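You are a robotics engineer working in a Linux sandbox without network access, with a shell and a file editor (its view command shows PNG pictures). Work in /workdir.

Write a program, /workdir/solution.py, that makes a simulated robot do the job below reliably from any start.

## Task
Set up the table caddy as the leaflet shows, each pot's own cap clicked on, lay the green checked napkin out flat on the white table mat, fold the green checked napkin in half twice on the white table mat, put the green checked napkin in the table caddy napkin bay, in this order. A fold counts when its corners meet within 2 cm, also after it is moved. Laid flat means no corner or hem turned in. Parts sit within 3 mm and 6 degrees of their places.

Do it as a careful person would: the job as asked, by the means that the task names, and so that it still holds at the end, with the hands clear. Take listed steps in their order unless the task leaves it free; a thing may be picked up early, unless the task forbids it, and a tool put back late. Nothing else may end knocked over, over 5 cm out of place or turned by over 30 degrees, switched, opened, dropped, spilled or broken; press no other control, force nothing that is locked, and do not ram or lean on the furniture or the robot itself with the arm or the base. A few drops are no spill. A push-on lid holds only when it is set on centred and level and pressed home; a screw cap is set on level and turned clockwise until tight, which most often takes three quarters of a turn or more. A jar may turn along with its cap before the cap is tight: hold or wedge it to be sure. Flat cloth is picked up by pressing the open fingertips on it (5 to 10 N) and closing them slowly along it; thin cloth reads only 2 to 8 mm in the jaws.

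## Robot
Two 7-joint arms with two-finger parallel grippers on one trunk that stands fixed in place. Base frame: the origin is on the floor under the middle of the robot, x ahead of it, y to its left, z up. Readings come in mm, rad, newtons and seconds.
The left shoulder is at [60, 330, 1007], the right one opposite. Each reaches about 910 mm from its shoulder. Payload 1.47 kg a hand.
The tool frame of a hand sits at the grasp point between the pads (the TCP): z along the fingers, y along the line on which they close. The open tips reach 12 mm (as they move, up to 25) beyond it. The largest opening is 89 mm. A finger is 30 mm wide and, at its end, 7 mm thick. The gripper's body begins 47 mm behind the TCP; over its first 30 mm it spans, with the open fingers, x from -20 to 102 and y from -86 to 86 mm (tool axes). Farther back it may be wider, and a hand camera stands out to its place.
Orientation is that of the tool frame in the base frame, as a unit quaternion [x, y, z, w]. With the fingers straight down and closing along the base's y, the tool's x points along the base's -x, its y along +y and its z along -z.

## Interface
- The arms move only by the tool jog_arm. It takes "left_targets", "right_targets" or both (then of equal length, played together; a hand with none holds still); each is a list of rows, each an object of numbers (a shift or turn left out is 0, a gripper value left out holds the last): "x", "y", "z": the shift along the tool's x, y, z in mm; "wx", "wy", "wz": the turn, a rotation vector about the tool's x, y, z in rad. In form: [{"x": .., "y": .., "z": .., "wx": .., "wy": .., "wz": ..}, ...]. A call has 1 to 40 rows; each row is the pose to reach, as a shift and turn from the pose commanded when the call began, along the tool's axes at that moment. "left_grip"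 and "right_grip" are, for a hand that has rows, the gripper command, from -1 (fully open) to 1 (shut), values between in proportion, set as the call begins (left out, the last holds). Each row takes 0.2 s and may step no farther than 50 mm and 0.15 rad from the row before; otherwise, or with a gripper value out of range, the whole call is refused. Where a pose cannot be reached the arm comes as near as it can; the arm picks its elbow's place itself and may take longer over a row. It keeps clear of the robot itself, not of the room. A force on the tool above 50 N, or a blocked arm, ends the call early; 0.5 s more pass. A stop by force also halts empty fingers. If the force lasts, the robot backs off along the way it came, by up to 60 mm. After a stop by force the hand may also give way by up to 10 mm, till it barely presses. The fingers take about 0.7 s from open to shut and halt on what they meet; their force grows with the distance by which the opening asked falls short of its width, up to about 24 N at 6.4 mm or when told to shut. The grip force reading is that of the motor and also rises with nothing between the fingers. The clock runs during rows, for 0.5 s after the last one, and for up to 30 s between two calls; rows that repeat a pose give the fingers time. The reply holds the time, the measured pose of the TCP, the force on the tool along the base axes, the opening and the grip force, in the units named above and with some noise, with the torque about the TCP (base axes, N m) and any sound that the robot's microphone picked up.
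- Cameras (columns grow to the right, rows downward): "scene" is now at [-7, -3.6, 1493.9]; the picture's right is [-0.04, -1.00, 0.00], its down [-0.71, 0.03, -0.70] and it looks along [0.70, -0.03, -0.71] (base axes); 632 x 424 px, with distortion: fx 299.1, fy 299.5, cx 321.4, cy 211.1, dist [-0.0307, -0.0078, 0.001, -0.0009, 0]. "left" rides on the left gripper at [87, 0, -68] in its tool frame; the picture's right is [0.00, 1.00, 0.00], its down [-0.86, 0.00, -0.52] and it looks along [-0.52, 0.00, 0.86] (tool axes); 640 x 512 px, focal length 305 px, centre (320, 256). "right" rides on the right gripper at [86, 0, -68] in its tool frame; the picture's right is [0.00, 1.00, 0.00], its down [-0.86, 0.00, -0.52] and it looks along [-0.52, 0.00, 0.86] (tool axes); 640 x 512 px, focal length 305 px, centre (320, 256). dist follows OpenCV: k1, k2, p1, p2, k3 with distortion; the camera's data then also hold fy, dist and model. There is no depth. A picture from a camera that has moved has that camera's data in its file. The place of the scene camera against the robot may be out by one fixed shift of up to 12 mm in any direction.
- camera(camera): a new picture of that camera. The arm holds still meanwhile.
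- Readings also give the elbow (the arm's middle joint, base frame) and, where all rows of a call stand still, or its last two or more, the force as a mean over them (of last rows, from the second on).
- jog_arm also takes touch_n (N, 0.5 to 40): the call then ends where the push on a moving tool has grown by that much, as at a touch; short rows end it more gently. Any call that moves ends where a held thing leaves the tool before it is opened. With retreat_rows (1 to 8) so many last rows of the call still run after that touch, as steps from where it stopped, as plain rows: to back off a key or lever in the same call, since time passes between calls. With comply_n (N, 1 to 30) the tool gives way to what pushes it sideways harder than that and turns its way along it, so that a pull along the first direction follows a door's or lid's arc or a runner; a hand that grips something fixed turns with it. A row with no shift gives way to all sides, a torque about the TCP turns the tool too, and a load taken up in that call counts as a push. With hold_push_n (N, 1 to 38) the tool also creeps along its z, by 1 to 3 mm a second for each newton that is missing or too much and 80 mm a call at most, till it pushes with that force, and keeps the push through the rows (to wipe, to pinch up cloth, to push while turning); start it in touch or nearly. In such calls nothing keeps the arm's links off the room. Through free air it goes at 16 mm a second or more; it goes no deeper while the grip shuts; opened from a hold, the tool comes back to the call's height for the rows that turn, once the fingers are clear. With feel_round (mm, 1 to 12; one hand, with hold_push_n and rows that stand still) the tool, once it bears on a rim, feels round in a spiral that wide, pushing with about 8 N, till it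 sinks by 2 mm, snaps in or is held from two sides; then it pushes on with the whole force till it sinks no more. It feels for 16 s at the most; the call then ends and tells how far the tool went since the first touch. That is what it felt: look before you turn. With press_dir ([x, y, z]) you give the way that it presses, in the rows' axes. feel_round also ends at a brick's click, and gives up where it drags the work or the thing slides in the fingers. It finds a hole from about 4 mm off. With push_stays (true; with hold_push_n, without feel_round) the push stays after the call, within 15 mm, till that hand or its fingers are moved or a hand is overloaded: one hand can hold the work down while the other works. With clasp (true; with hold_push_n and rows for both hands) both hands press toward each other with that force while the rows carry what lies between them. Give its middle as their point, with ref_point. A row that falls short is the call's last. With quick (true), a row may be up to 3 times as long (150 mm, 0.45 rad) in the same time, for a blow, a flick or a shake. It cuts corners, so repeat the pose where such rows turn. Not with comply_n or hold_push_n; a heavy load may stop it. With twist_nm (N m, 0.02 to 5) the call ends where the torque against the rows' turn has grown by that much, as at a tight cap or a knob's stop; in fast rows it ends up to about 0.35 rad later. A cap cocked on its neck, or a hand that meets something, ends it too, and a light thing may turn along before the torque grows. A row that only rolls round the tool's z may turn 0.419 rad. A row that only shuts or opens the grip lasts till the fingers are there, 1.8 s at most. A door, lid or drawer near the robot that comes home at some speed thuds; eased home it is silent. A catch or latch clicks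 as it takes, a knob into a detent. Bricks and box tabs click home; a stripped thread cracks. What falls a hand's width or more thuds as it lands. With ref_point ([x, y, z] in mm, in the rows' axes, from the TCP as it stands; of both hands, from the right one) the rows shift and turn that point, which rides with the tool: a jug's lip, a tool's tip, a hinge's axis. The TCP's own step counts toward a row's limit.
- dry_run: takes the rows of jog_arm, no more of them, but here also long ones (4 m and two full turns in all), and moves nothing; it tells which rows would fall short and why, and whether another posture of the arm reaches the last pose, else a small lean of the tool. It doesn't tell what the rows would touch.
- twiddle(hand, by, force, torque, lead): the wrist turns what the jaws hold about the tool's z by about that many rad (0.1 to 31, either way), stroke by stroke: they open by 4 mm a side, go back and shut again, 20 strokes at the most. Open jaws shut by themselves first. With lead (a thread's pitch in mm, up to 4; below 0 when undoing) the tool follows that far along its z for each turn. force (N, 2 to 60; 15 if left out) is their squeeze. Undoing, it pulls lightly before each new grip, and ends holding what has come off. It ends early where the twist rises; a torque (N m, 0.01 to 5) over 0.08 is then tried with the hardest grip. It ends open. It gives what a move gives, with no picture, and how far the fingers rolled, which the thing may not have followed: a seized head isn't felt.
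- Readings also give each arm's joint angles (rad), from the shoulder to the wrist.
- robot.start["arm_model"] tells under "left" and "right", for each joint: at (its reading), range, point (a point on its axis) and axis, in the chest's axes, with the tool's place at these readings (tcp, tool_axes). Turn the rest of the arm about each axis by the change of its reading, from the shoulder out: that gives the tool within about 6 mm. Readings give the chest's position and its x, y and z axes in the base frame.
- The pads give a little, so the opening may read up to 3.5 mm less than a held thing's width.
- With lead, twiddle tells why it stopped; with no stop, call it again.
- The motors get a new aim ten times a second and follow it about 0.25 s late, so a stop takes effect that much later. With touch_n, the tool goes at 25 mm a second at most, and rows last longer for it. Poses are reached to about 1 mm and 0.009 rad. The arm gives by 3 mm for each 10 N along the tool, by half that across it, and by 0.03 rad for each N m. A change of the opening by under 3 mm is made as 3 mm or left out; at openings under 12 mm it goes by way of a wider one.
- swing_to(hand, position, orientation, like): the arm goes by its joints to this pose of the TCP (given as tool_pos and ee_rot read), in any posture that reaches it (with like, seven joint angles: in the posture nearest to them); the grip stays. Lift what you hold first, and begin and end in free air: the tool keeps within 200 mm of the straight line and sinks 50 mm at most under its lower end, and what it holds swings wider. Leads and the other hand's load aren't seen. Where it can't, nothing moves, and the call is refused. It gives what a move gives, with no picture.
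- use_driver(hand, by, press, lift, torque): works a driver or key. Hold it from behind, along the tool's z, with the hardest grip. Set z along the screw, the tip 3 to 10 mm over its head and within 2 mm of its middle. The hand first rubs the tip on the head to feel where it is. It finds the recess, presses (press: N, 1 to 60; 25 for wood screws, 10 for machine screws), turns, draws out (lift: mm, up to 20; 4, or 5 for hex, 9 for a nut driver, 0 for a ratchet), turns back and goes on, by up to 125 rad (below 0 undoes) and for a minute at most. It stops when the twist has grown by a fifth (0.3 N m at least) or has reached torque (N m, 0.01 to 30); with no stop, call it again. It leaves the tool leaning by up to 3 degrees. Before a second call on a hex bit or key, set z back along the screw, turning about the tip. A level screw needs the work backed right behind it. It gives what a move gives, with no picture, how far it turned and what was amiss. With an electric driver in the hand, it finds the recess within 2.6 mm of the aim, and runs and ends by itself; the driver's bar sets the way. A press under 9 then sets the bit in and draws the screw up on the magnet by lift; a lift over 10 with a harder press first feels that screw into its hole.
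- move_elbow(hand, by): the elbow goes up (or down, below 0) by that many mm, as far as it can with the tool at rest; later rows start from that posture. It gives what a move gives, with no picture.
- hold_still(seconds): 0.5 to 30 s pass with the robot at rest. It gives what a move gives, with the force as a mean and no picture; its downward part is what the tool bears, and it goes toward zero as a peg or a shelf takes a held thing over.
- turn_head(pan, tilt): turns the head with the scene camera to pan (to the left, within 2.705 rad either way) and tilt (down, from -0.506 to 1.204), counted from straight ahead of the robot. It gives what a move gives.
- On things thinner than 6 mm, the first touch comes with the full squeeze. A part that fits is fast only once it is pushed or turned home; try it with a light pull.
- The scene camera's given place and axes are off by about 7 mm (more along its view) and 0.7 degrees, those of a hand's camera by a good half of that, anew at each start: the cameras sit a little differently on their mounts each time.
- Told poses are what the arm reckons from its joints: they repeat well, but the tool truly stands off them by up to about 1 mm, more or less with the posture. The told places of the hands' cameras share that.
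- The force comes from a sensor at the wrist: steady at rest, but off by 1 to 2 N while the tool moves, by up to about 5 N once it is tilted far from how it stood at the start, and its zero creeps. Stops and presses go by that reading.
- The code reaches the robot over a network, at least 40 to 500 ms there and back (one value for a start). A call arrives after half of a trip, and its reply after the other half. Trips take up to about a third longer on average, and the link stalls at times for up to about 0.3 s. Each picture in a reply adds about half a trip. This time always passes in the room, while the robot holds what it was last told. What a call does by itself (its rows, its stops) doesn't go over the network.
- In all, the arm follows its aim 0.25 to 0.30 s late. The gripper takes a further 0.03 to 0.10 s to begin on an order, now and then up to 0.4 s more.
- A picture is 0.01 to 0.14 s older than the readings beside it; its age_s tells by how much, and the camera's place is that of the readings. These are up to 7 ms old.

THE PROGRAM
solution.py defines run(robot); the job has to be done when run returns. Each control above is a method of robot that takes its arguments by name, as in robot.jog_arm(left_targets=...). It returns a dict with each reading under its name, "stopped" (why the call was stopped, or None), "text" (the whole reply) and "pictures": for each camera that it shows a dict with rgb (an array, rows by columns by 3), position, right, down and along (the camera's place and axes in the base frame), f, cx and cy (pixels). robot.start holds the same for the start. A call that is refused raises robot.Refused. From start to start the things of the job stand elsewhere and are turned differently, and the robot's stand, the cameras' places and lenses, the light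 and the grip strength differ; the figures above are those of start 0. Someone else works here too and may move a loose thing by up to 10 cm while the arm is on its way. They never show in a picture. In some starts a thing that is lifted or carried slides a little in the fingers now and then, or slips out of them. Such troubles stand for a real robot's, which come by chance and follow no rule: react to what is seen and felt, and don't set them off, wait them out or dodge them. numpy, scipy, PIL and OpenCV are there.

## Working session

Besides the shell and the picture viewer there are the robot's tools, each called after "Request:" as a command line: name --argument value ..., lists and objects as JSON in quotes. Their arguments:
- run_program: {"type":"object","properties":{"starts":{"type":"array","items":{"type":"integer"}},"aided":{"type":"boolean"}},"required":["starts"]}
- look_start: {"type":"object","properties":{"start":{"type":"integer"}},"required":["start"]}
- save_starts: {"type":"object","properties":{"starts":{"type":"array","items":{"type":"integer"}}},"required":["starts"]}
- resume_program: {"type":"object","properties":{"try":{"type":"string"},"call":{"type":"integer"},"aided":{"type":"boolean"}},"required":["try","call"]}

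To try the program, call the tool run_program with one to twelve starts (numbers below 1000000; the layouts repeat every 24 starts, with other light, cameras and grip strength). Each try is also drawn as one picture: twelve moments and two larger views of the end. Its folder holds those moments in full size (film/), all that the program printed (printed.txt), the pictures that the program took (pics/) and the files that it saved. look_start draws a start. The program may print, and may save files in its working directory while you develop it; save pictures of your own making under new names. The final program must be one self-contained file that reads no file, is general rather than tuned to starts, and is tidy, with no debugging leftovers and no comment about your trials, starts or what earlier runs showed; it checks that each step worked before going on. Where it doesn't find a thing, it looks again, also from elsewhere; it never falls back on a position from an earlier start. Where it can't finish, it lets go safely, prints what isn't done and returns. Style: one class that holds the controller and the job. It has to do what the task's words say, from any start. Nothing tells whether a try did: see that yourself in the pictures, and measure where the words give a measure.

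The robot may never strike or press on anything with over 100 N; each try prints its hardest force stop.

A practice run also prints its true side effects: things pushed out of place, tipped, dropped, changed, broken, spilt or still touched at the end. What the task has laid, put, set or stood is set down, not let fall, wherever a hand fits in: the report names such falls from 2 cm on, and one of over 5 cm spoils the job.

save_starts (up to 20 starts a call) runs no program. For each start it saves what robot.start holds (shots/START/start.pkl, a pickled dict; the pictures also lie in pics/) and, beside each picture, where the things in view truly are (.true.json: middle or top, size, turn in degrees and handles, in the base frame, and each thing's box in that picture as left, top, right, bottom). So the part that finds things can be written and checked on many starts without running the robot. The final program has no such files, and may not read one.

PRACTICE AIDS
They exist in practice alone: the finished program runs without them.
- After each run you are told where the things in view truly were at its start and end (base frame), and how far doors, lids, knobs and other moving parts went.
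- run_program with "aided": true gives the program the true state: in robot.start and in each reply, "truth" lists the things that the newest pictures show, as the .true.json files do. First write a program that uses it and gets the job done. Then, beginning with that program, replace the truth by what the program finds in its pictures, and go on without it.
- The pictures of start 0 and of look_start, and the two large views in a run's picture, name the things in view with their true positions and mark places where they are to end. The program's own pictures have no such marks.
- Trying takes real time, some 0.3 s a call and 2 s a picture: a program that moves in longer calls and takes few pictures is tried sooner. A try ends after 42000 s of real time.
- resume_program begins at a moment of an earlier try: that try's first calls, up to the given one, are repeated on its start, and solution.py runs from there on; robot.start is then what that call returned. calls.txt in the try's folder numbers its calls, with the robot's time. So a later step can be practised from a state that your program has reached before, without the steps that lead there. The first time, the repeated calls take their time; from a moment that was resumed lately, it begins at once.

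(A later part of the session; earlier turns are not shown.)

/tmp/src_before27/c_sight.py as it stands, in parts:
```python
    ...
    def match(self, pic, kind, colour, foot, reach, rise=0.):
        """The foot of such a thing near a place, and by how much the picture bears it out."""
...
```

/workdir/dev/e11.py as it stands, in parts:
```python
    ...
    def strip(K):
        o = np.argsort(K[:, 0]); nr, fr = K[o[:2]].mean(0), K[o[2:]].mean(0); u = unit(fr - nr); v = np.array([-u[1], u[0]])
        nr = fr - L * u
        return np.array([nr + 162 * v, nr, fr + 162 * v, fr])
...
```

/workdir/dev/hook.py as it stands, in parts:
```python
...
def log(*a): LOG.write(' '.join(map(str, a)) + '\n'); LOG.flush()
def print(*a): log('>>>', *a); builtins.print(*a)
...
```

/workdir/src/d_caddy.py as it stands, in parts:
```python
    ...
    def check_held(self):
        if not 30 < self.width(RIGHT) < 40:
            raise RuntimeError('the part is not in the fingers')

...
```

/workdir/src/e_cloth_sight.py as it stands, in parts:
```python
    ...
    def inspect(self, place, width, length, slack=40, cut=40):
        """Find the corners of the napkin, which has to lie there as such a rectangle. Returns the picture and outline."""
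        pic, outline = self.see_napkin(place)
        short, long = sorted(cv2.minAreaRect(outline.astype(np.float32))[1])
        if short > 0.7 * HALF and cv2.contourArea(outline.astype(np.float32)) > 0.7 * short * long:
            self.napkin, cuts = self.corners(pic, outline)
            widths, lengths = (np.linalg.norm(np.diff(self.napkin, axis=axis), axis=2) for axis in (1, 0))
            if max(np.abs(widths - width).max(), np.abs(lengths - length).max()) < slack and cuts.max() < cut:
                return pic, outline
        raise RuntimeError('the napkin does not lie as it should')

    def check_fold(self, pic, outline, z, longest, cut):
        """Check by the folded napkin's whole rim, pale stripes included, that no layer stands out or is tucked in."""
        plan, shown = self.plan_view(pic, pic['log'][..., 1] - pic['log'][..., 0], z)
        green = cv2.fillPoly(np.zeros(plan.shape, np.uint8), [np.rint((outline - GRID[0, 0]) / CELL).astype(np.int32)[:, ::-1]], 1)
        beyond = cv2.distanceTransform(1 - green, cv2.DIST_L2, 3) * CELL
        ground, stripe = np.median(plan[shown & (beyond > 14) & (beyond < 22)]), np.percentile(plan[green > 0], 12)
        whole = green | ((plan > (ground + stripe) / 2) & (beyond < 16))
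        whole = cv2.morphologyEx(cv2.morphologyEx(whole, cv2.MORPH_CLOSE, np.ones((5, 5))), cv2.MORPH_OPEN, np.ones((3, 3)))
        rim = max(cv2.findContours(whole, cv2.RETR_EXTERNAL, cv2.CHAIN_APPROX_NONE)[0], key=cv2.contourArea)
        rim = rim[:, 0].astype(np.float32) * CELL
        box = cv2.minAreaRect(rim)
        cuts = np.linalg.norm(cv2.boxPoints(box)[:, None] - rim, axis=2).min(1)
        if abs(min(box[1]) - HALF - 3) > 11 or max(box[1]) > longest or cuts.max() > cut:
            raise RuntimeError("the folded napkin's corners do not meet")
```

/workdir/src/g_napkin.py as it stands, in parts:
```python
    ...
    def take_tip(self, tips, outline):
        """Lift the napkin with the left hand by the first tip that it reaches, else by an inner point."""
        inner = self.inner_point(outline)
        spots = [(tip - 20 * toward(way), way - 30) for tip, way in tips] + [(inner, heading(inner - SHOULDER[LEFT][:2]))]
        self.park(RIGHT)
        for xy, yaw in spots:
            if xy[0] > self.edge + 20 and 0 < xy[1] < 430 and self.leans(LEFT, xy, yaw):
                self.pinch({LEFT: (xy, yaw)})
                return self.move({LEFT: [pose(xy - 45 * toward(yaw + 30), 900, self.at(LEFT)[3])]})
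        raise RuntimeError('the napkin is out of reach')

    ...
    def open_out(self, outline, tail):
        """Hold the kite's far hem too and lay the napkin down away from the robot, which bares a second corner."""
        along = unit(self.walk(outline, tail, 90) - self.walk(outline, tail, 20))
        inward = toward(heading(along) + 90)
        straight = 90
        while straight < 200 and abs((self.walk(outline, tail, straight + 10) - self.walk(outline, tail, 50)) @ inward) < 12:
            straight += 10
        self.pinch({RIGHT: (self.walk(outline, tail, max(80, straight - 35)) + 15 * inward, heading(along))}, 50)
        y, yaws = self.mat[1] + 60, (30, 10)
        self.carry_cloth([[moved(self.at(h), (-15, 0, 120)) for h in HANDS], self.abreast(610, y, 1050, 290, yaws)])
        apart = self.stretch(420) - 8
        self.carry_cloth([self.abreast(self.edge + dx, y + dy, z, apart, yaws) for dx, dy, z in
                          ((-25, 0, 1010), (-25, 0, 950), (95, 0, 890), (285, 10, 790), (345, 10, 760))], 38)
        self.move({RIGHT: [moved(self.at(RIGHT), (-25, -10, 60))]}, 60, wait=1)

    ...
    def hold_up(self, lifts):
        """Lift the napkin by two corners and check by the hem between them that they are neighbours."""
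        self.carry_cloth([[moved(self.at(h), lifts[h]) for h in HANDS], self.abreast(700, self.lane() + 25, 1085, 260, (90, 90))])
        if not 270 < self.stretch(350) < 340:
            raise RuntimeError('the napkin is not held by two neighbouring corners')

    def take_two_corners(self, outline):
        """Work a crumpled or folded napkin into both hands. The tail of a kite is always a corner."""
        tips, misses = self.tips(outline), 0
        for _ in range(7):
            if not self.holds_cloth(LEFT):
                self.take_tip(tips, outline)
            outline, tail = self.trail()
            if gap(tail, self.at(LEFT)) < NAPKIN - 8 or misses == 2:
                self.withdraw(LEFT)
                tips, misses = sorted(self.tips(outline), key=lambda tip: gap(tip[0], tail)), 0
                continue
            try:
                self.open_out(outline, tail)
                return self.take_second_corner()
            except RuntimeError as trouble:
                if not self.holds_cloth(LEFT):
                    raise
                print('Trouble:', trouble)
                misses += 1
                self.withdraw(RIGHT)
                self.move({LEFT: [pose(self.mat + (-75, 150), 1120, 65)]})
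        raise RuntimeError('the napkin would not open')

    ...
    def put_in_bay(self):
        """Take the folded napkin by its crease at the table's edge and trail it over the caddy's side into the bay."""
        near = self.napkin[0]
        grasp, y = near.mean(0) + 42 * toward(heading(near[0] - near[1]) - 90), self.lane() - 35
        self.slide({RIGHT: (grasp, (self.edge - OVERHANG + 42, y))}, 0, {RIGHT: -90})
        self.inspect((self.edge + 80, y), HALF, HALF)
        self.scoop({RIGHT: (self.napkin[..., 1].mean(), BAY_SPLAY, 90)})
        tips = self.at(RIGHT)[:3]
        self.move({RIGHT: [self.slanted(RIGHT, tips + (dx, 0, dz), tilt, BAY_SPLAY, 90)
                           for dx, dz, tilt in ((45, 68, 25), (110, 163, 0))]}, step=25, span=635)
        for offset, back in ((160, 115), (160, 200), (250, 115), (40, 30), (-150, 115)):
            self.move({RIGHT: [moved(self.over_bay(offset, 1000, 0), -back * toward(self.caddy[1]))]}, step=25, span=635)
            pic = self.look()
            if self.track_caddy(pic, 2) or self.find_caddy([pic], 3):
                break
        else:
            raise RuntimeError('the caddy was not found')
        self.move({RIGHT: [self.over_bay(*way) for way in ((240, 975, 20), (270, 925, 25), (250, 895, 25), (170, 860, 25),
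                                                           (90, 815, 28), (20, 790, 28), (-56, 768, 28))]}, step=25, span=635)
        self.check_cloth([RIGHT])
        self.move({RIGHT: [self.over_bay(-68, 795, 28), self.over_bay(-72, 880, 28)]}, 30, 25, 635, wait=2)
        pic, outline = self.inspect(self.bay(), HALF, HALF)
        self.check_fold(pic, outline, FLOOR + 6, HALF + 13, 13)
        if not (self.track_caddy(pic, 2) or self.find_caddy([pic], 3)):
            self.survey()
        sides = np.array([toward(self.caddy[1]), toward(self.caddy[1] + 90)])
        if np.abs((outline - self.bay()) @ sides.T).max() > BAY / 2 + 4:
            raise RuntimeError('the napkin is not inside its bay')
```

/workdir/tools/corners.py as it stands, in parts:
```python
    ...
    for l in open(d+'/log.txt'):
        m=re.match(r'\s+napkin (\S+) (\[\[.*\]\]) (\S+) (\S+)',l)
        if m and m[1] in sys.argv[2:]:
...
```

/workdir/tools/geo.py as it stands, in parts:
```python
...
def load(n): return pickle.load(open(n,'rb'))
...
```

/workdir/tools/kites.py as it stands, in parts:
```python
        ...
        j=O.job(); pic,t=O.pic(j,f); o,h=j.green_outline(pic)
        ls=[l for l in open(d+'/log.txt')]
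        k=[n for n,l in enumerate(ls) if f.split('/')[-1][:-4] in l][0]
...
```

```bash
cd /workdir && cat > tools/story.py <<'E'
import sys,glob,re,ast,numpy as np
# story.py RUN [starts]: one line per start with the main events
for d in sorted(glob.glob(f'/workdir/runs/{int(sys.argv[1]):03d}_*'),key=lambda d:int(re.findall(r'\d+',d)[-1])):
    s=d.split('start')[-1]
    if len(sys.argv)>2 and s not in sys.argv[2].split(','): continue
    out=[]; last=''; n=0
    for l in open(d+'/log.txt'):
        m=re.match(r'#(\d+) t=(\d+) (\S+)',l)
        if m: n=m[1]; last=m[3]
        m=re.match(r'\s+look p(\d+)_',l)
        if m: p=m[1]
        m=re.match(r'\s+napkin (\S+) (\[\[.*\]\]) (\S+) (\S+)',l)
        if m:
            K=np.array(ast.literal_eval(m[2])); D=np.linalg.norm(K[:,None]-K[None],axis=2)
            v={'flat':min(D[i,(i+1)%4] for i in range(4)),'fold1':min(max(D[0,1],D[2,3]),max(D[0,3],D[1,2])),'fold2':D.max(),'end':D.max(),'laid':float(m[3])*100}.get(m[1])
            if v is not None: out.append(f'{m[1]}{p}={v:.0f}')
        if 'KITE' in l: out.append('k'+l.split()[-1])
        if 'STRETCH 350' in l: out.append('s'+l.split()[-1])
        if 'ROUND' in l: out.append('\n   ROUND')
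        if 'DONE' in l or 'Done.' in l: out.append('DONE')
        if l.startswith('>>> Trouble'):
            t=l[13:].strip()
            for a,b in (('not lie as','SHAPE'),('do not meet','MEET'),('left the tool','SLIP'),('not in the fing','EMPTY'),('neighbouring','NEIGH'),('out of reach','REACH'),('blocked','BLOCK'),('would not open','NOOPEN'),('second corner','NO2ND'),('not found','LOST')):
                if a in t: t=b
            out.append(f'[{t[:40]} #{n} {last.split("<")[-1] if t not in ("SHAPE","MEET","REACH","NEIGH","NOOPEN","NO2ND","LOST") else ""}]'.replace(' ]',']'))
    print(s,' '.join(out))
E
python3 tools/story.py 28
```

```text
12 [EMPTY #50 grip] 
   ROUND k406 s313 laid30=84 flat31=325 fold132=7 fold235=7 end38=11 DONE 
   ROUND k256 k243 k388 s293 laid49=87 flat50=328 fold151=8 fold254=11 end57=10 DONE
13 [SLIP #26 carry] [SLIP #53 carry] 
   ROUND k404 s306 laid34=84 flat35=326 fold136=8 fold239=8 end42=12 DONE 
   ROUND k247 k293 k394 [EMPTY #303 pinch] k406 [REACH #320] k405 k342 s305 laid58=64 [SHAPE #363] k423 s293 laid62=86 [SHAPE #401] k365 s302 laid67=79 flat68=297 [SHAPE #450]
14 
   ROUND k414 s305 laid27=84 flat28=325 fold129=4 fold232=9 end35=58 [MEET #207] k412 s303 laid44=86 flat45=324 fold146=13 [MEET #286] [EMPTY #297 pinch] k294 k270 k287 k336 s262 [NEIGH #369] k350 s262 [NEIGH #393] k348 k339 [EMPTY #430 stretch] 
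   ROUND k286 k347 s269 [NEIGH #482] k356 [EMPTY #504 pinch] k338 k362 s325 laid68=73 [SHAPE #547] k378 s270 laid73=74 [REACH #587] k385 s291 laid78=63 [SHAPE #627]
15 
   ROUND k397 s307 laid28=83 flat29=322 fold130=9 fold233=16 [MEET #194] k172 [EMPTY #218 pinch] k307 k378 [BLOCK #254 carry_cloth] k383 s288 laid41=78 [SHAPE #284] k382 s260 [NEIGH #319] k377 [REACH #324] k375 k298 k273 k345 [BLOCK #379 carry_cloth] k371 s282 laid53=80 [SHAPE #409] 
   ROUND k341 s301 laid58=80 [SHAPE #449] k392 [REACH #463] k397 [REACH #469] k404 k329 s259 [NEIGH #507] k291 k314 k391 [REACH #539] [NOOPEN #543] k377 s279 laid71=67 [SHAPE #586]
16 [EMPTY #50 grip] 
   ROUND k316 k296 [SLIP #147 trail] k383 s265 [NEIGH #185] k313 k297 k362 [REACH #216] k337 s251 [NEIGH #241] k305 k379 s300 laid41=85 flat42=285 [SHAPE #292] s296 laid45=83 flat46=289 [SHAPE #323] s297 laid49=83 flat50=288 [SHAPE #354] 
   ROUND k392 s305 laid54=82 [SHAPE #392] k375 s309 laid59=85 flat60=286 [SHAPE #441] s291 laid63=80 [SHAPE #463]
17 
   ROUND k401 [BLOCK #129 carry_cloth] k411 s305 laid29=82 flat30=303 [SHAPE #168] s301 laid33=86 flat34=325 fold135=8 fold238=11 end41=15 [MEET #259] k223 k350 s288 laid51=71 [SHAPE #330] k338 s282 laid55=80 [REACH #368] 
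   ROUND k425 s315 laid59=88 flat60=298 [SHAPE #415] s297 laid63=87 flat64=298 [SHAPE #446] s296 laid67=87 flat68=299 [SHAPE #477]
18 
   ROUND k380 s294 laid26=78 [SHAPE #130] k403 s299 laid30=84 flat31=309 fold132=36 fold235=23 [MEET #219] k278 k395 s294 laid40=84 flat41=315 fold142=27 [MEET #292] k315 k276 k281 k283 k329 [REACH #358] k302 k300 [NOOPEN #381] 
   ROUND k318 k305 k284 k286 k266 k313 k286 [NOOPEN #477] k389 s272 laid62=71 [SHAPE #514] k347 s309 laid66=85 flat67=301 [SHAPE #561]
19 
   ROUND k398 [BLOCK #123 carry_cloth] k409 s308 laid28=84 flat29=327 fold130=9 fold233=10 end36=18 DONE 
   ROUND k247 k325 [BLOCK #276 carry_cloth] k300 k283 k370 s282 laid49=83 flat50=291 [SHAPE #341] s295 laid53=89 flat54=294 [SHAPE #372] s309 laid57=83 [SHAPE #394]
20 
   ROUND k374 s304 laid26=84 flat27=325 fold128=6 fold231=12 end34=167 [SHAPE #201] k256 k296 k239 [SLIP #273 trail] k270 k295 k317 k320 k337 s288 laid51=80 flat52=305 [SHAPE #372] s301 laid55=85 flat56=309 [SHAPE #403] 
   ROUND s302 laid60=88 flat61=310 [SHAPE #436] k325 [REACH #452] k312 k327 s311 laid68=76 [SHAPE #495] k376 s300 laid73=84 flat74=324 [SHAPE #544]
21 
   ROUND k396 s306 laid26=85 flat27=326 fold128=8 fold231=13 end34=23 [MEET #200] k213 k334 s283 laid44=76 [SHAPE #270] k311 k320 k393 s295 laid50=81 [SHAPE #335] k395 s304 laid55=84 [SHAPE #375] 
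   ROUND k434 s306 laid60=86 flat61=321 fold162=30 [MEET #437] k319 k289 k286 k252 k332 [NO2ND #516] k304 k340 s299 laid73=76 [SHAPE #560] k426 s304 laid77=85 flat78=301 [SHAPE #607]
22 
   ROUND k394 s304 laid26=85 flat27=327 fold128=9 fold231=9 end34=11 DONE 
   ROUND k237 k404 s298 laid44=76 [SHAPE #267] k369 s266 [NEIGH #302] k370 s267 [NEIGH #326] k373 k222 k286 k294 k290 [NOOPEN #389] k280 k279 k277 k291 k306 k338 s272 laid64=72 [SHAPE #491]
23 
   ROUND k314 k292 k393 [EMPTY #148 stretch] k243 k294 k292 k279 k332 s271 laid35=71 flat36=198 [SHAPE #253] k314 k347 s290 laid41=21 [LOST #312] [LOST #324] 
   ROUND [LOST #336] [LOST #348] [LOST #360]
```

```bash
cd /workdir && python3 tools/multi.py 28_12_13_14_17_19_20_21_22 5 0.95 560,920,-400,-60 end
```

```text
(no output)
```

View /workdir/view/a.png

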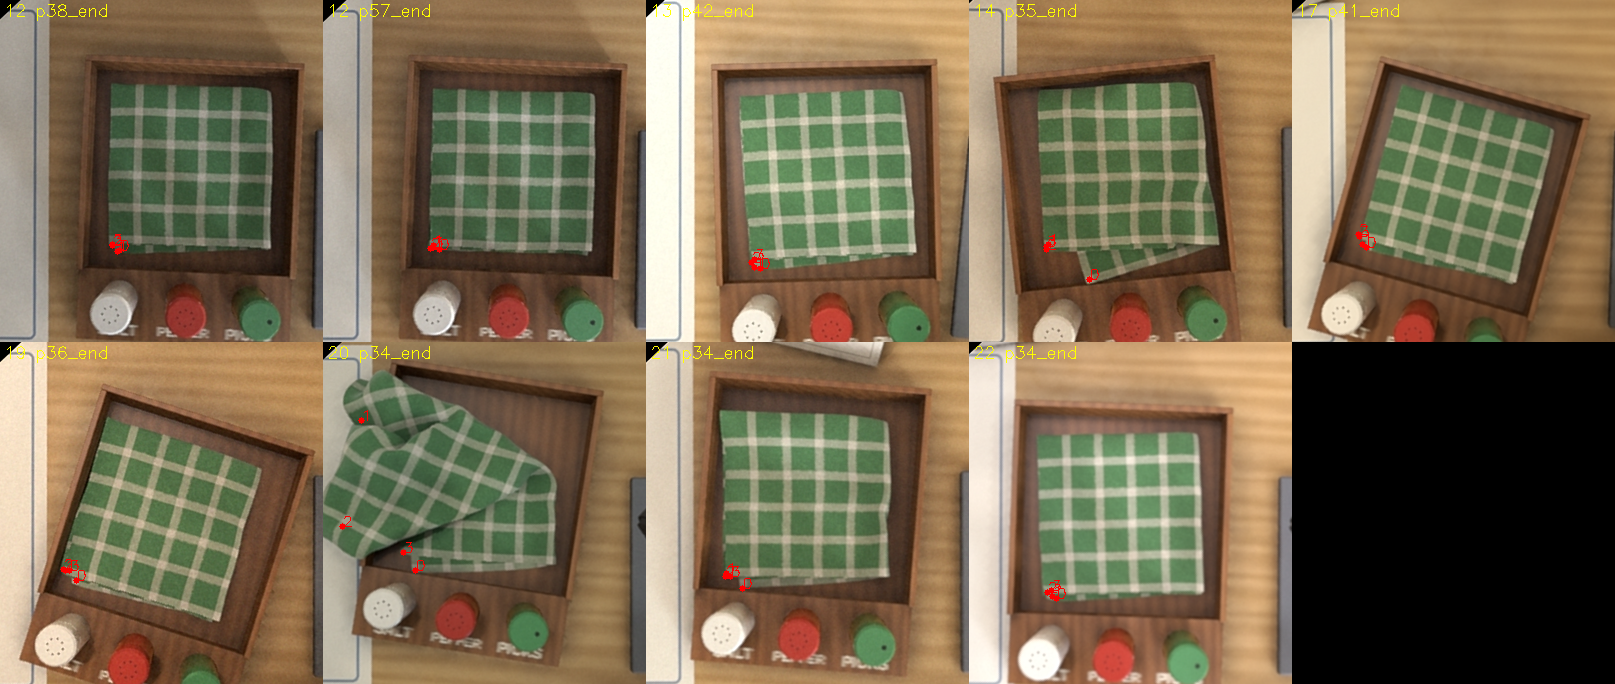

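```bash
cd /workdir && for s in 12 13 14 17 19 20 21 22; do echo == $s; awk '/_edge after/{f=1} f{print} /_end after/{if(f){getline; print; exit}}' runs/028_start$s/log.txt | grep -v "look p\|look_down\|swing\|move<scoop" | sed 's/\.0\b//g; s/, /,/g; s/ t=[0-9]*//; s/ e=.*//' | cut -c1-130; done; python3 tools/multi.py 28_12_13_14_17_19_20_21_22 5 0.5 raw put_in_bay
```

```text
== 12
   napkin edge [[640,-34,743],[645,-35,742],[642,-39,741],[647,-38,741]] 0.26 755
   CORNERS [[[485,131],[483,-36]],[[652,131],[644,-38]]]
#210 shift<scoop r[518,47,764,98,48,18] w=3.5 Fz=-0.5
#211 move<put_in_bay r[627,46,928,90,1,16] w=3.5 Fz=-0.2
#212 move<put_in_bay r[634,-96,1000,-3,15,-1] w=3.5 Fz=-0.8
   napkin put_in_bay [[561,-88,856],[559,-86,853],[560,-73,853],[560,-72,852]] 0.07 1020
#214 move<put_in_bay r[740,-316,769,-6,17,27] w=3.5 Fz=-0.3
#215 move<put_in_bay r[739,-332,880,-6,17,27] w=29.5 Fz=-0.9
   napkin end [[656,-186,747],[655,-184,748],[662,-178,749],[663,-178,750]] 0.27 762
== 13
   napkin edge [[641,-34,744],[649,-33,742],[643,-34,741],[645,-30,741]] 0.26 752
   CORNERS [[[483,139],[483,-35]],[[652,136],[642,-38]]]
#223 shift<scoop r[518,50,766,101,47,27] w=4 Fz=-0.4
#224 move<put_in_bay r[629,51,930,90,0,24] w=3.6 Fz=-0.4
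#225 move<put_in_bay r[613,-93,1000,1,12,-5] w=3.6 Fz=-0.7
   napkin put_in_bay [[540,-77,866],[542,-73,855],[540,-62,856],[542,-58,862]] 0.07 1024
#227 move<put_in_bay r[733,-306,767,-5,25,27] w=3.6 Fz=-0.1
#228 move<put_in_bay r[733,-322,880,-5,24,27] w=29.6 Fz=-0.2
   napkin end [[637,-181,747],[638,-174,748],[644,-171,748],[647,-174,749]] 0.27 762
== 14
   napkin edge [[636,-37,744],[635,-35,743],[641,-37,742],[644,-36,741]] 0.26 761
   CORNERS [[[483,131],[479,-38]],[[636,129],[650,-41]]]
#201 shift<scoop r[517,45,764,97,48,18] w=3.1 Fz=0
#202 move<put_in_bay r[627,46,927,90,0,16] w=3.1 Fz=-0.1
#203 move<put_in_bay r[607,-69,1000,5,12,-1] w=3.1 Fz=-0.4
   napkin put_in_bay [[538,-47,887],[545,-72,861],[541,-55,856],[557,-45,857]] 0.08 1033
#205 move<put_in_bay r[740,-272,768,2,14,29] w=3.1 Fz=0
#206 move<put_in_bay r[739,-288,879,2,14,29] w=30.3 Fz=-0.3
   napkin end [[626,-187,759],[663,-144,747],[657,-142,747],[661,-142,748]] 0.28 769
== 17
   napkin edge [[637,-18,744],[637,-20,744],[644,-23,743],[645,-25,741]] 0.26 752
   CORNERS [[[488,145],[481,-23]],[[655,140],[647,-23]]]
#253 shift<scoop r[521,60,766,101,47,27] w=4.4 Fz=0.8
#254 move<put_in_bay r[630,60,927,90,0,24] w=4 Fz=-0.7
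#255 move<put_in_bay r[658,-45,1001,-16,23,-7] w=4 Fz=0
   napkin put_in_bay [[586,-24,860],[587,-23,855],[590,-24,850],[594,-17,853]] 0.07 1020
#257 move<put_in_bay r[707,-282,766,-22,31,18] w=3.6 Fz=0.5
#258 move<put_in_bay r[703,-300,880,-22,32,18] w=29.6 Fz=-0.2
   napkin end [[660,-138,747],[663,-134,748],[673,-130,748],[671,-131,749]] 0.27 763
== 19
   napkin edge [[649,-24,744],[660,-25,742],[654,-29,742],[655,-29,741]] 0.26 765
   CORNERS [[[491,135],[491,-32]],[[655,135],[652,-28]]]
#216 shift<scoop r[518,53,765,101,47,27] w=3.2 Fz=-0.9
#217 move<put_in_bay r[627,52,928,90,0,24] w=3.2 Fz=-0.7
#218 move<put_in_bay r[667,-61,999,-18,23,-7] w=3.2 Fz=-1.3
   napkin put_in_bay [[584,-45,849],[605,-36,835],[606,-20,835],[603,-19,844]] 0.07 1009
#220 move<put_in_bay r[712,-299,768,-24,32,17] w=2.9 Fz=-1.2
#221 move<put_in_bay r[707,-315,880,-24,32,18] w=30 Fz=-1
   napkin end [[669,-140,747],[680,-129,747],[681,-127,747],[679,-133,749]] 0.27 762
== 20
   napkin edge [[637,-29,744],[649,-25,742],[647,-30,741],[649,-26,741]] 0.26 749
   CORNERS [[[483,133],[486,-37]],[[647,136],[613,-32]]]
#195 shift<scoop r[518,50,764,97,48,18] w=11.2 Fz=-0.1
#196 move<put_in_bay r[627,51,927,90,0,16] w=9.1 Fz=-0.3
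#197 move<put_in_bay r[685,-57,1001,-9,16,-3] w=1.9 Fz=-0.2
   napkin put_in_bay [[653,-38,854],[763,-100,744],[736,2,741],[624,-27,849]] 0.12 1017
#199 move<put_in_bay r[763,-287,767,-13,20,25] w=1.9 Fz=0.1
#200 move<put_in_bay r[761,-302,880,-12,21,24] w=30.1 Fz=-0.1
   napkin end [[680,-157,748],[837,-101,742],[726,-80,741],[698,-145,747]] 0.34 791
== 21
   napkin edge [[633,-41,744],[634,-43,743],[644,-43,741],[646,-42,741]] 0.27 750
   CORNERS [[[488,140],[481,-37]],[[632,130],[644,-43]]]
#194 shift<scoop r[515,48,765,101,47,27] w=10.8 Fz=-0.4
#195 move<put_in_bay r[625,48,928,90,0,24] w=2.9 Fz=-0.6
#196 move<put_in_bay r[661,-69,1000,-6,24,-2] w=2.9 Fz=-0.4
   napkin put_in_bay [[607,-61,853],[608,-49,842],[613,-38,837],[610,-33,845]] 0.09 1016
#198 move<put_in_bay r[753,-289,767,-10,27,25] w=2.9 Fz=0.3
#199 move<put_in_bay r[752,-307,879,-10,27,25] w=29.6 Fz=-0.4
   napkin end [[661,-162,747],[676,-145,747],[673,-144,748],[673,-149,749]] 0.26 769
== 22
   napkin edge [[636,-36,746],[642,-33,743],[644,-39,742],[643,-37,741]] 0.26 753
   CORNERS [[[484,133],[482,-34]],[[649,127],[638,-37]]]
#193 shift<scoop r[517,47,765,97,49,18] w=3.6 Fz=0.2
#194 move<put_in_bay r[627,48,928,90,0,16] w=3.6 Fz=0.3
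#195 move<put_in_bay r[635,-62,1000,-3,16,-1] w=3.6 Fz=0.1
   napkin put_in_bay [[550,-62,861],[555,-54,853],[555,-49,851],[556,-49,857]] 0.06 1020
#197 move<put_in_bay r[738,-279,769,-5,17,27] w=3.6 Fz=0.5
#198 move<put_in_bay r[737,-296,880,-6,18,27] w=29.5 Fz=0.2
   napkin end [[650,-152,747],[652,-148,748],[656,-143,749],[658,-147,750]] 0.26 762
```

View /workdir/view/a.png

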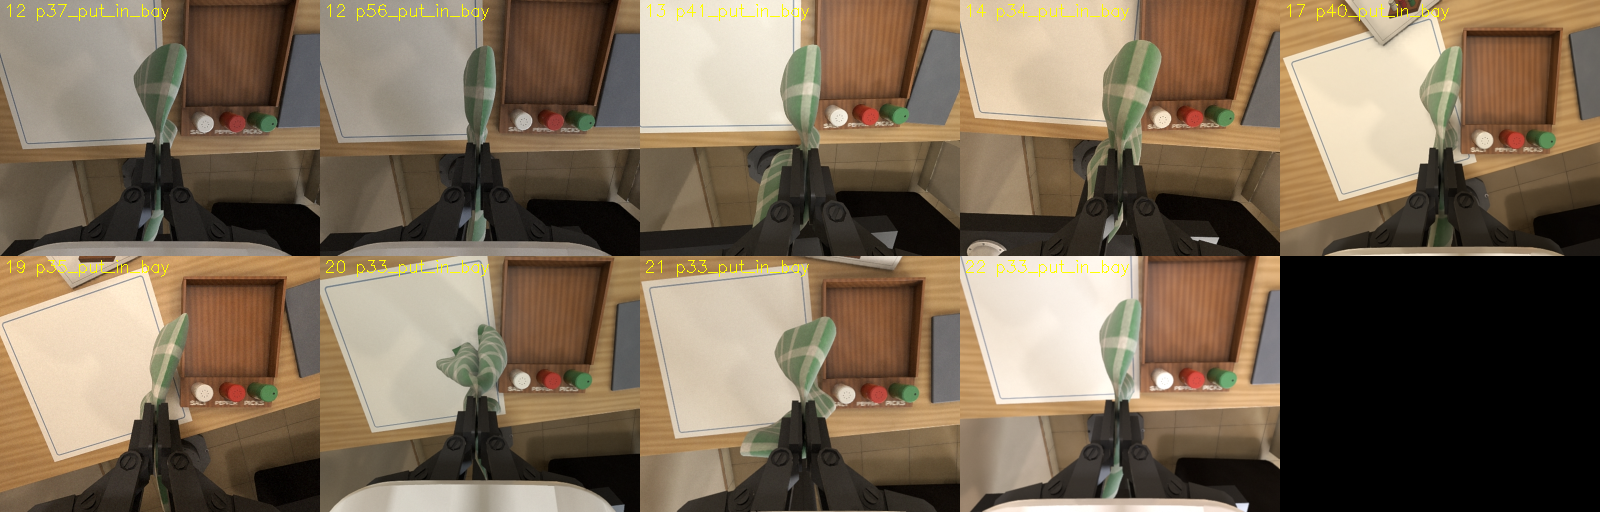

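```bash
cd /workdir && cat > /tmp/v2.py <<'E'
import sys,glob,pickle,cv2,numpy as np
ims=[]
for key in ('fold2','edge'):
  for s in (12,22,14,19,20,21):
    f=sorted(glob.glob(f'/workdir/runs/028_start{s}/p*_{key}.pkl'))[0]
    im=pickle.load(open(f,'rb'))['pic']['rgb'][:,:,::-1]
    c=cv2.resize(im[120:380,190:450] ,None,fx=1.0,fy=1.0).copy(); cv2.putText(c,f'{s} {key}',(4,16),0,0.55,(0,255,255),1); ims.append(c)
cv2.imwrite('/workdir/view/a.png',np.vstack([np.hstack(ims[:6]),np.hstack(ims[6:])]))
E
python3 /tmp/v2.py; for s in 12 13 14 15 17 19 20 21 22; do grep -m1 "napkin edge2" runs/028_start$s/log.txt | sed 's/\.0\b//g; s/, /,/g'; grep -m1 "napkin fold2" runs/028_start$s/log.txt | sed 's/\.0\b//g; s/, /,/g'; done
```

```text
   napkin edge2 [[489,-30,734],[484,-35,734],[815,-32,741],[819,-31,741]] 0.5 750
   napkin fold2 [[812,-28,743],[816,-29,742],[813,-33,741],[817,-32,741]] 0.27 755
   napkin edge2 [[491,-28,735],[484,-31,739],[818,-36,742],[821,-33,741]] 0.5 749
   napkin fold2 [[818,-36,744],[826,-36,742],[819,-36,741],[822,-32,741]] 0.26 754
   napkin edge2 [[489,-31,734],[485,-32,736],[817,-31,744],[819,-30,741]] 0.5 750
   napkin fold2 [[811,-32,744],[810,-29,743],[816,-32,742],[819,-30,741]] 0.27 761
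   napkin edge2 [[493,-29,739],[488,-29,747],[821,-17,742],[823,-16,741]] 0.51 749
   napkin fold2 [[817,-15,752],[825,-6,742],[822,-17,741],[825,-15,741]] 0.26 762
   napkin edge2 [[491,-11,731],[487,-17,736],[820,-13,745],[821,-15,741]] 0.52 751
   napkin fold2 [[812,-10,744],[812,-12,744],[818,-15,743],[820,-17,741]] 0.26 754
   napkin edge2 [[491,-23,737],[485,-29,738],[820,-24,746],[821,-25,743]] 0.51 752
   napkin fold2 [[815,-21,744],[825,-22,742],[820,-26,742],[821,-25,741]] 0.25 766
   napkin edge2 [[491,-27,735],[486,-29,737],[817,-34,741],[821,-30,741]] 0.5 748
   napkin fold2 [[813,-31,744],[824,-28,742],[822,-32,741],[824,-29,741]] 0.26 755
   napkin edge2 [[489,-26,734],[486,-30,738],[819,-37,741],[820,-36,741]] 0.5 747
   napkin fold2 [[806,-36,744],[807,-39,743],[817,-38,741],[819,-37,741]] 0.26 757
   napkin edge2 [[490,-31,733],[487,-35,744],[820,-40,743],[819,-39,742]] 0.52 747
   napkin fold2 [[811,-38,746],[817,-36,743],[818,-41,742],[818,-40,741]] 0.26 754
```

View /workdir/view/a.png

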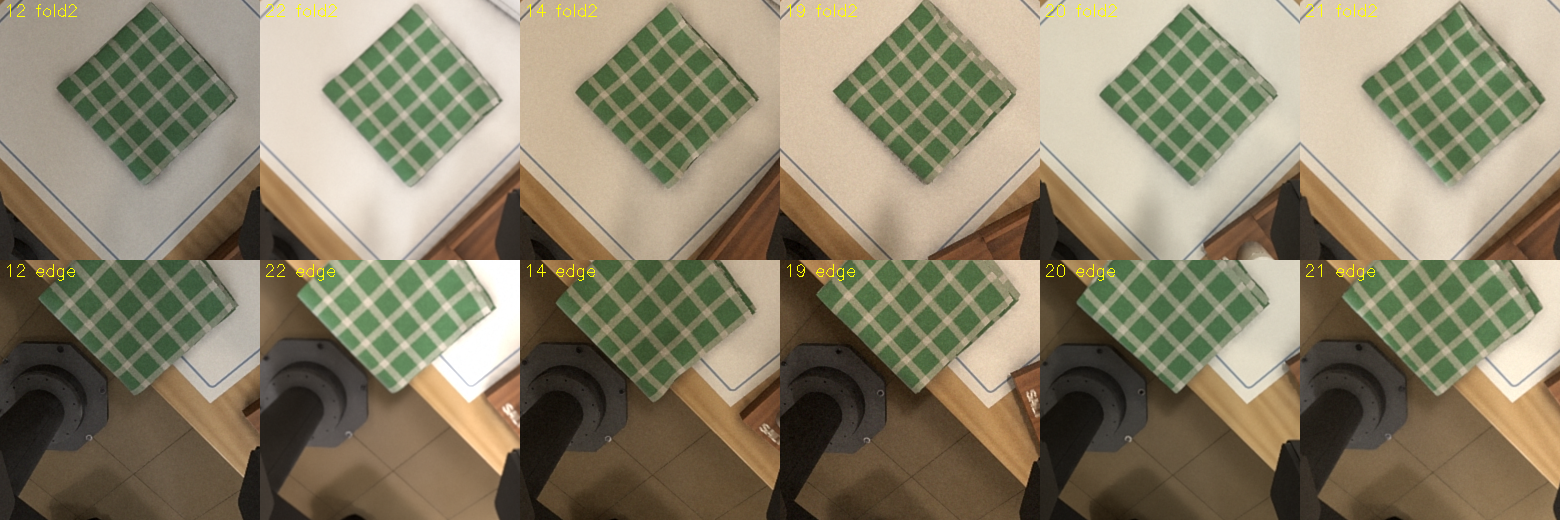

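```bash
cd /workdir && wc -l src/*.py && cat src/a_head.py src/b_arms.py
```

```text
  113 src/a_head.py
  143 src/b_arms.py
  171 src/c_sight.py
  257 src/d_caddy.py
  141 src/e_cloth_sight.py
  105 src/f_cloth_hands.py
  240 src/g_napkin.py
   62 src/z_job.py
 1232 total
"""Set up the table caddy, then spread the napkin, fold it twice and lay it in the caddy's bay.

Lengths are in mm and angles in degrees, in the robot's base frame. A hand's pose is
[x, y, z, yaw, lean x, lean y]: the place of its closed fingertips, the heading of its camera
side, and the way and angle that the fingers point off straight down.
"""
from contextlib import suppress

import cv2
import numpy as np
from scipy.ndimage import gaussian_filter1d, median_filter
from scipy.optimize import least_squares
from scipy.spatial.transform import Rotation

STEPS = ('set up the caddy', 'lay the napkin flat', 'fold it twice', 'put it in its bay')

LEFT, RIGHT = 'left', 'right'
HANDS = (LEFT, RIGHT)
SIDE = {LEFT: 1, RIGHT: -1}
SHOULDER = {LEFT: np.array([60., 330., 1007.]), RIGHT: np.array([60., -330., 1007.])}
UPPER_ARM, FOREARM, WRIST_OFFSET, WRIST_TO_TIP = 297.7, 351.2, 76., 271.
TIP = 24.                        # from the TCP to the closed fingertips
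CAMERA = np.array([86., 0., -68. - TIP])
WIDE = 89.
PARK = {LEFT: (680, 390, 900), RIGHT: (600, -330, 960)}
UP = np.array([0., 0., 1.])

# Heights of the table, the parts board, the caddy's floor, its wells' rim and a fitted cap's foot.
TABLE, BOARD, FLOOR, RIM, CAP_SEAT = 740., 748., 746., 762., 797.
WELL_PITCH, WELLS_TO_BAY, BAY = 66., 134., 200.
MAT, NAPKIN, STRIPE = 380., 333., 9.         # the mat's and the napkin's side, a pale stripe's width
HALF = NAPKIN / 2
COLOURS = ('white', 'red', 'green')          # salt, pepper, picks: the leaflet's order, left to right
CAP_HOLES = {'white': (8, 7.3), 'red': (8, 7.3), 'green': (1, 9.)}   # count, distance from the middle

# Taking a hem by its faces: how far it hangs over the table's edge, and how the hands come at it.
OVERHANG, SCOOP_TILT, SCOOP_OPENING = 23., 50, 52
SPLAY = {LEFT: 0, RIGHT: 16}
SCOOP_POSTURE = {LEFT: [1.1, 0.6, -0.7, 2.6, 0.1, -0.7], RIGHT: [1.2, 0.6, -0.55, 2.5, 0., -0.7]}
TAB_FALL = 32.                   # how far beyond the fingertips such a hem comes to lie
BAY_SPLAY = 16

# Round things as convex pieces, each a list of rings (radius, height).
NECK = [[(15, 49.8), (15, 58.4), (13.6, 60)], [(11.9, 60)]]
SHAPES = {
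    'pot': [[(17.4, 0), (17.9, 1), (17.9, 49.8)]] + NECK,
    'sunk pot': [[(17.9, RIM - FLOOR), (17.9, 49.8)]] + NECK,
    'cap': [[(18, 0), (17.6, 12.1), (16.1, 14)], [(16.1, 14)]],
    'well': [[(18.6, 0)]],
}
CIRCLE = np.array([[np.cos(a), np.sin(a), 0] for a in np.linspace(0, 2 * np.pi, 48, endpoint=False)])

# The table as a grid of places to search.
CELL = 2.
GRID = np.stack(np.meshgrid(np.arange(440, 1020, CELL), np.arange(-680, 560, CELL), indexing='ij'), -1)


def unit(v):
    return np.asarray(v, float) / max(np.linalg.norm(v), 1e-9)


def gap(a, b):
    """Distance between two places, seen from above."""
    return float(np.hypot(a[0] - b[0], a[1] - b[1]))


def heading(v):
    return float(np.degrees(np.arctan2(v[1], v[0])))


def toward(angle):
    return np.array([np.cos(np.radians(angle)), np.sin(np.radians(angle))])


def wrap(angle, period=360):
    return (angle + period / 2) % period - period / 2


def pose(xy, z, yaw, lean=(0, 0)):
    return np.array([xy[0], xy[1], z, yaw, lean[0], lean[1]], float)


def moved(q, shift):
    return q + np.r_[shift, np.zeros(len(q) - len(shift))]


def raised(q, dz):
    return moved(q, dz * UP)


def attitude(q):
    """The tool frame's orientation at a pose."""
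    return (Rotation.from_rotvec([q[5], -q[4], 0], degrees=True)
            * Rotation.from_euler('xz', [180, q[3]], degrees=True))


class CaddyJob:
    """Drives both arms through the job. A step that goes wrong raises RuntimeError and is tried again."""

    def __init__(self, robot):
        self.robot = robot
        self.state = dict(robot.start)
        self.done = 0                    # how many of the job's steps are done
        self.heard_snap = False
        self.mount = np.zeros(6)         # how the right camera sits off its told place
        self.caddy = None                # (middle well, heading from the wells into the bay)
        self.slots = ['well'] * 3        # what tops each well: 'well', 'sunk pot' or 'cap'
        self.parts = {}                  # (kind, colour): foot of a part that is still loose
        self.board_yaw = 0.
        self.carried = None              # (foot in the tool frame, where it was taken from)
        self.mat = self.edge = None      # the mat's middle, the x of the table's front edge
        self.napkin = None               # its corners as last seen: near and far, each left and right
        self.relays = 0                  # how often in a row it was laid again from its near corners

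    # ------------------------------------------------------------------ arms

    def call(self, name, **args):
        try:
            reply = getattr(self.robot, name)(**args)
        except self.robot.Refused as refusal:
            raise RuntimeError(f'{name} was refused: {refusal}') from refusal
        self.state.update(reply)
        self.heard_snap |= any('heard' in line and ('snap' in line or 'click' in line)
                               for line in reply['text'].splitlines())
        return reply

    def frame(self, hand):
        return np.array(self.state[hand + '_tool_pos'], float), Rotation.from_quat(self.state[hand + '_ee_rot'])

    def width(self, hand):
        return self.state[hand + '_grip_width']

    def at(self, hand):
        """The hand's measured pose."""
        tcp, turn = self.frame(hand)
        return self.pose_of(hand, tcp + TIP * turn.apply(UP), turn)

    @staticmethod
    def pose_of(hand, tip, turn):
        """The pose with the fingertips at a place and the tool frame turned so."""
        fingers = turn.apply(UP)
        lean = unit(fingers[:2]) * np.degrees(np.arccos(np.clip(-fingers[2], -1, 1)))
        upright = Rotation.from_rotvec([lean[1], -lean[0], 0], degrees=True).inv() * turn
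        outward = heading(tip - SHOULDER[hand])
        return pose(tip, tip[2], outward + wrap(heading(upright.apply([1, 0, 0])) - outward), lean)

    @staticmethod
    def posture(hand, q):
        """How far the wrist is from the shoulder at a pose, and how far the upper arm tips forward."""
        fingers = attitude(q).apply(UP)
        wrist = q[:3] - WRIST_TO_TIP * fingers - SHOULDER[hand]
        wrist -= WRIST_OFFSET * unit(wrist - fingers * (wrist @ fingers))
        span = np.linalg.norm(wrist)
        bend = (UPPER_ARM ** 2 + span ** 2 - FOREARM ** 2) / (2 * UPPER_ARM * span)
        return span, np.degrees(np.arccos(wrist[2] / span) - np.arccos(np.clip(bend, -1, 1)))

    def within_reach(self, hand, q, span):
        """The pose, leant outward till the arm reaches it or inward till the elbow stays in front."""
        if span is None:
            return q
        q = q.copy()
        offset = q[:3] - SHOULDER[hand]
        outward = unit(offset[:2])
        most = 74 + heading([np.linalg.norm(offset[:2]), offset[2]])
        while self.posture(hand, q)[0] > span and q[4:] @ outward < most:
            q[4:] += 0.5 * outward
        while self.posture(hand, q)[1] < 26.2 and self.posture(hand, q)[0] < span - 3 and q[4:] @ outward > -40:
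            q[4:] -= 0.5 * outward
        return q

    def rows_along(self, paths, step, span):
        """Tool frames, a row apart, along each hand's list of poses; span None keeps their leans."""
        def frames(poses):
            return {h: (q[:3] - TIP * attitude(q).apply(UP), attitude(q)) for h, q in poses.items()}

        def pieces(a, b, length, angle):
            return int(np.ceil(max(max(np.linalg.norm(b[h][0] - a[h][0]) / length,
                                       (a[h][1].inv() * b[h][1]).magnitude() / angle, 1e-6) for h in a)))

        here = {h: self.at(h) for h in paths}
        knots = [{h: self.frame(h) for h in paths}]
        for leg in zip(*paths.values()):
            there = {h: self.within_reach(h, q, span) for h, q in zip(paths, leg)}
            count = max(pieces(frames(here), frames(there), step, 0.14),
                        *(int(abs(there[h][3] - here[h][3]) / 8) + 1 for h in paths))
            knots += [frames({h: self.within_reach(h, here[h] + (there[h] - here[h]) * i / count, span and span + 15)
                              for h in paths}) for i in range(1, count)] + [frames(there)]
            here = there
        rows = []
        for a, b in zip(knots, knots[1:]):
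            count = pieces(a, b, min(49, 1.3 * step), 0.147)
            rows += [{h: (a[h][0] + (b[h][0] - a[h][0]) * i / count,
                          a[h][1] * Rotation.from_rotvec((a[h][1].inv() * b[h][1]).as_rotvec() * i / count))
                      for h in paths} for i in range(1, count + 1)]
        return rows

    def jog(self, rows, grip, **options):
        """Play rows of tool frames in one call; grip is the opening that all its hands take."""
        for hand in rows[0]:
            tcp, turn = self.frame(hand)
            steps = [np.r_[turn.inv().apply(row[hand][0] - tcp), (turn.inv() * row[hand][1]).as_rotvec()] for row in rows]
            options[hand + '_targets'] = [dict(zip(('x', 'y', 'z', 'wx', 'wy', 'wz'), s.tolist())) for s in steps]
            if grip is not None:
                options[hand + '_grip'] = 1 - 2 * grip / WIDE
        return self.call('jog_arm', **options)['stopped']

    def move(self, paths, grip=None, step=48, span=605, wait=0, **options):
        """Take the hands through their poses in free air, after so many rows of waiting for the grip."""
        rows = [{h: self.frame(h) for h in paths}] * wait + self.rows_along(paths, step, span)
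        while rows:
            stopped = self.jog(rows[:40], grip, **options)
            if stopped:
                raise RuntimeError(f'a move was stopped: {stopped}')
            rows = rows[39:] if len(rows) > 40 else []

    def shift(self, shifts, rows=1, grip=None, **options):
        """Shift the hands in straight lines; returns why the call ended early, if it did."""
        start = {h: self.frame(h) for h in shifts}
        return self.jog([{h: (start[h][0] + np.asarray(shifts[h], float) * i / rows, start[h][1]) for h in shifts}
                         for i in range(1, rows + 1)], grip, **options)

    def grip(self, hand, opening):
        self.shift({hand: 0 * UP}, grip=opening)

    def rise(self, hands, z, grip=None):
        """Take the hands straight up to at least this height."""
        for _ in range(3):
            lacking = {h: max(z - self.at(h)[2], 0) * UP for h in hands}
            most = max(shift[2] for shift in lacking.values())
            if most < 5 or not self.shift(lacking, int(most / 40) + 1, grip):
                return

    def press_down(self, hand):
        """Straight down, in the hand's tool axes."""
        return self.frame(hand)[1].inv().apply(-UP).tolist()

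    def swing(self, hand, q, like=None):
        """Go to a pose by the joints, ending near the given joint angles, else with the elbow up and in front."""
        if like is None:
            q = self.within_reach(hand, q, 605)
            outward = heading(q[:3] - SHOULDER[hand])
            like = [-SIDE[hand] * np.radians(outward), 0.4, 0, 1.4, 0, 1.0, SIDE[hand] * np.radians(wrap(q[3] - outward))]
        try:
            self.call('swing_to', hand=hand, position=(q[:3] - TIP * attitude(q).apply(UP)).tolist(),
                      orientation=attitude(q).as_quat().tolist(), like=like)
        except RuntimeError:
            self.move({hand: [q]}, span=None)

    def park(self, hand):
        self.swing(hand, pose(PARK[hand], PARK[hand][2], 0))

    def withdraw(self, hand):
        """Open the hand and take it out of the way."""
        self.grip(hand, 58)
        self.rise([hand], 880)
        self.park(hand)
```

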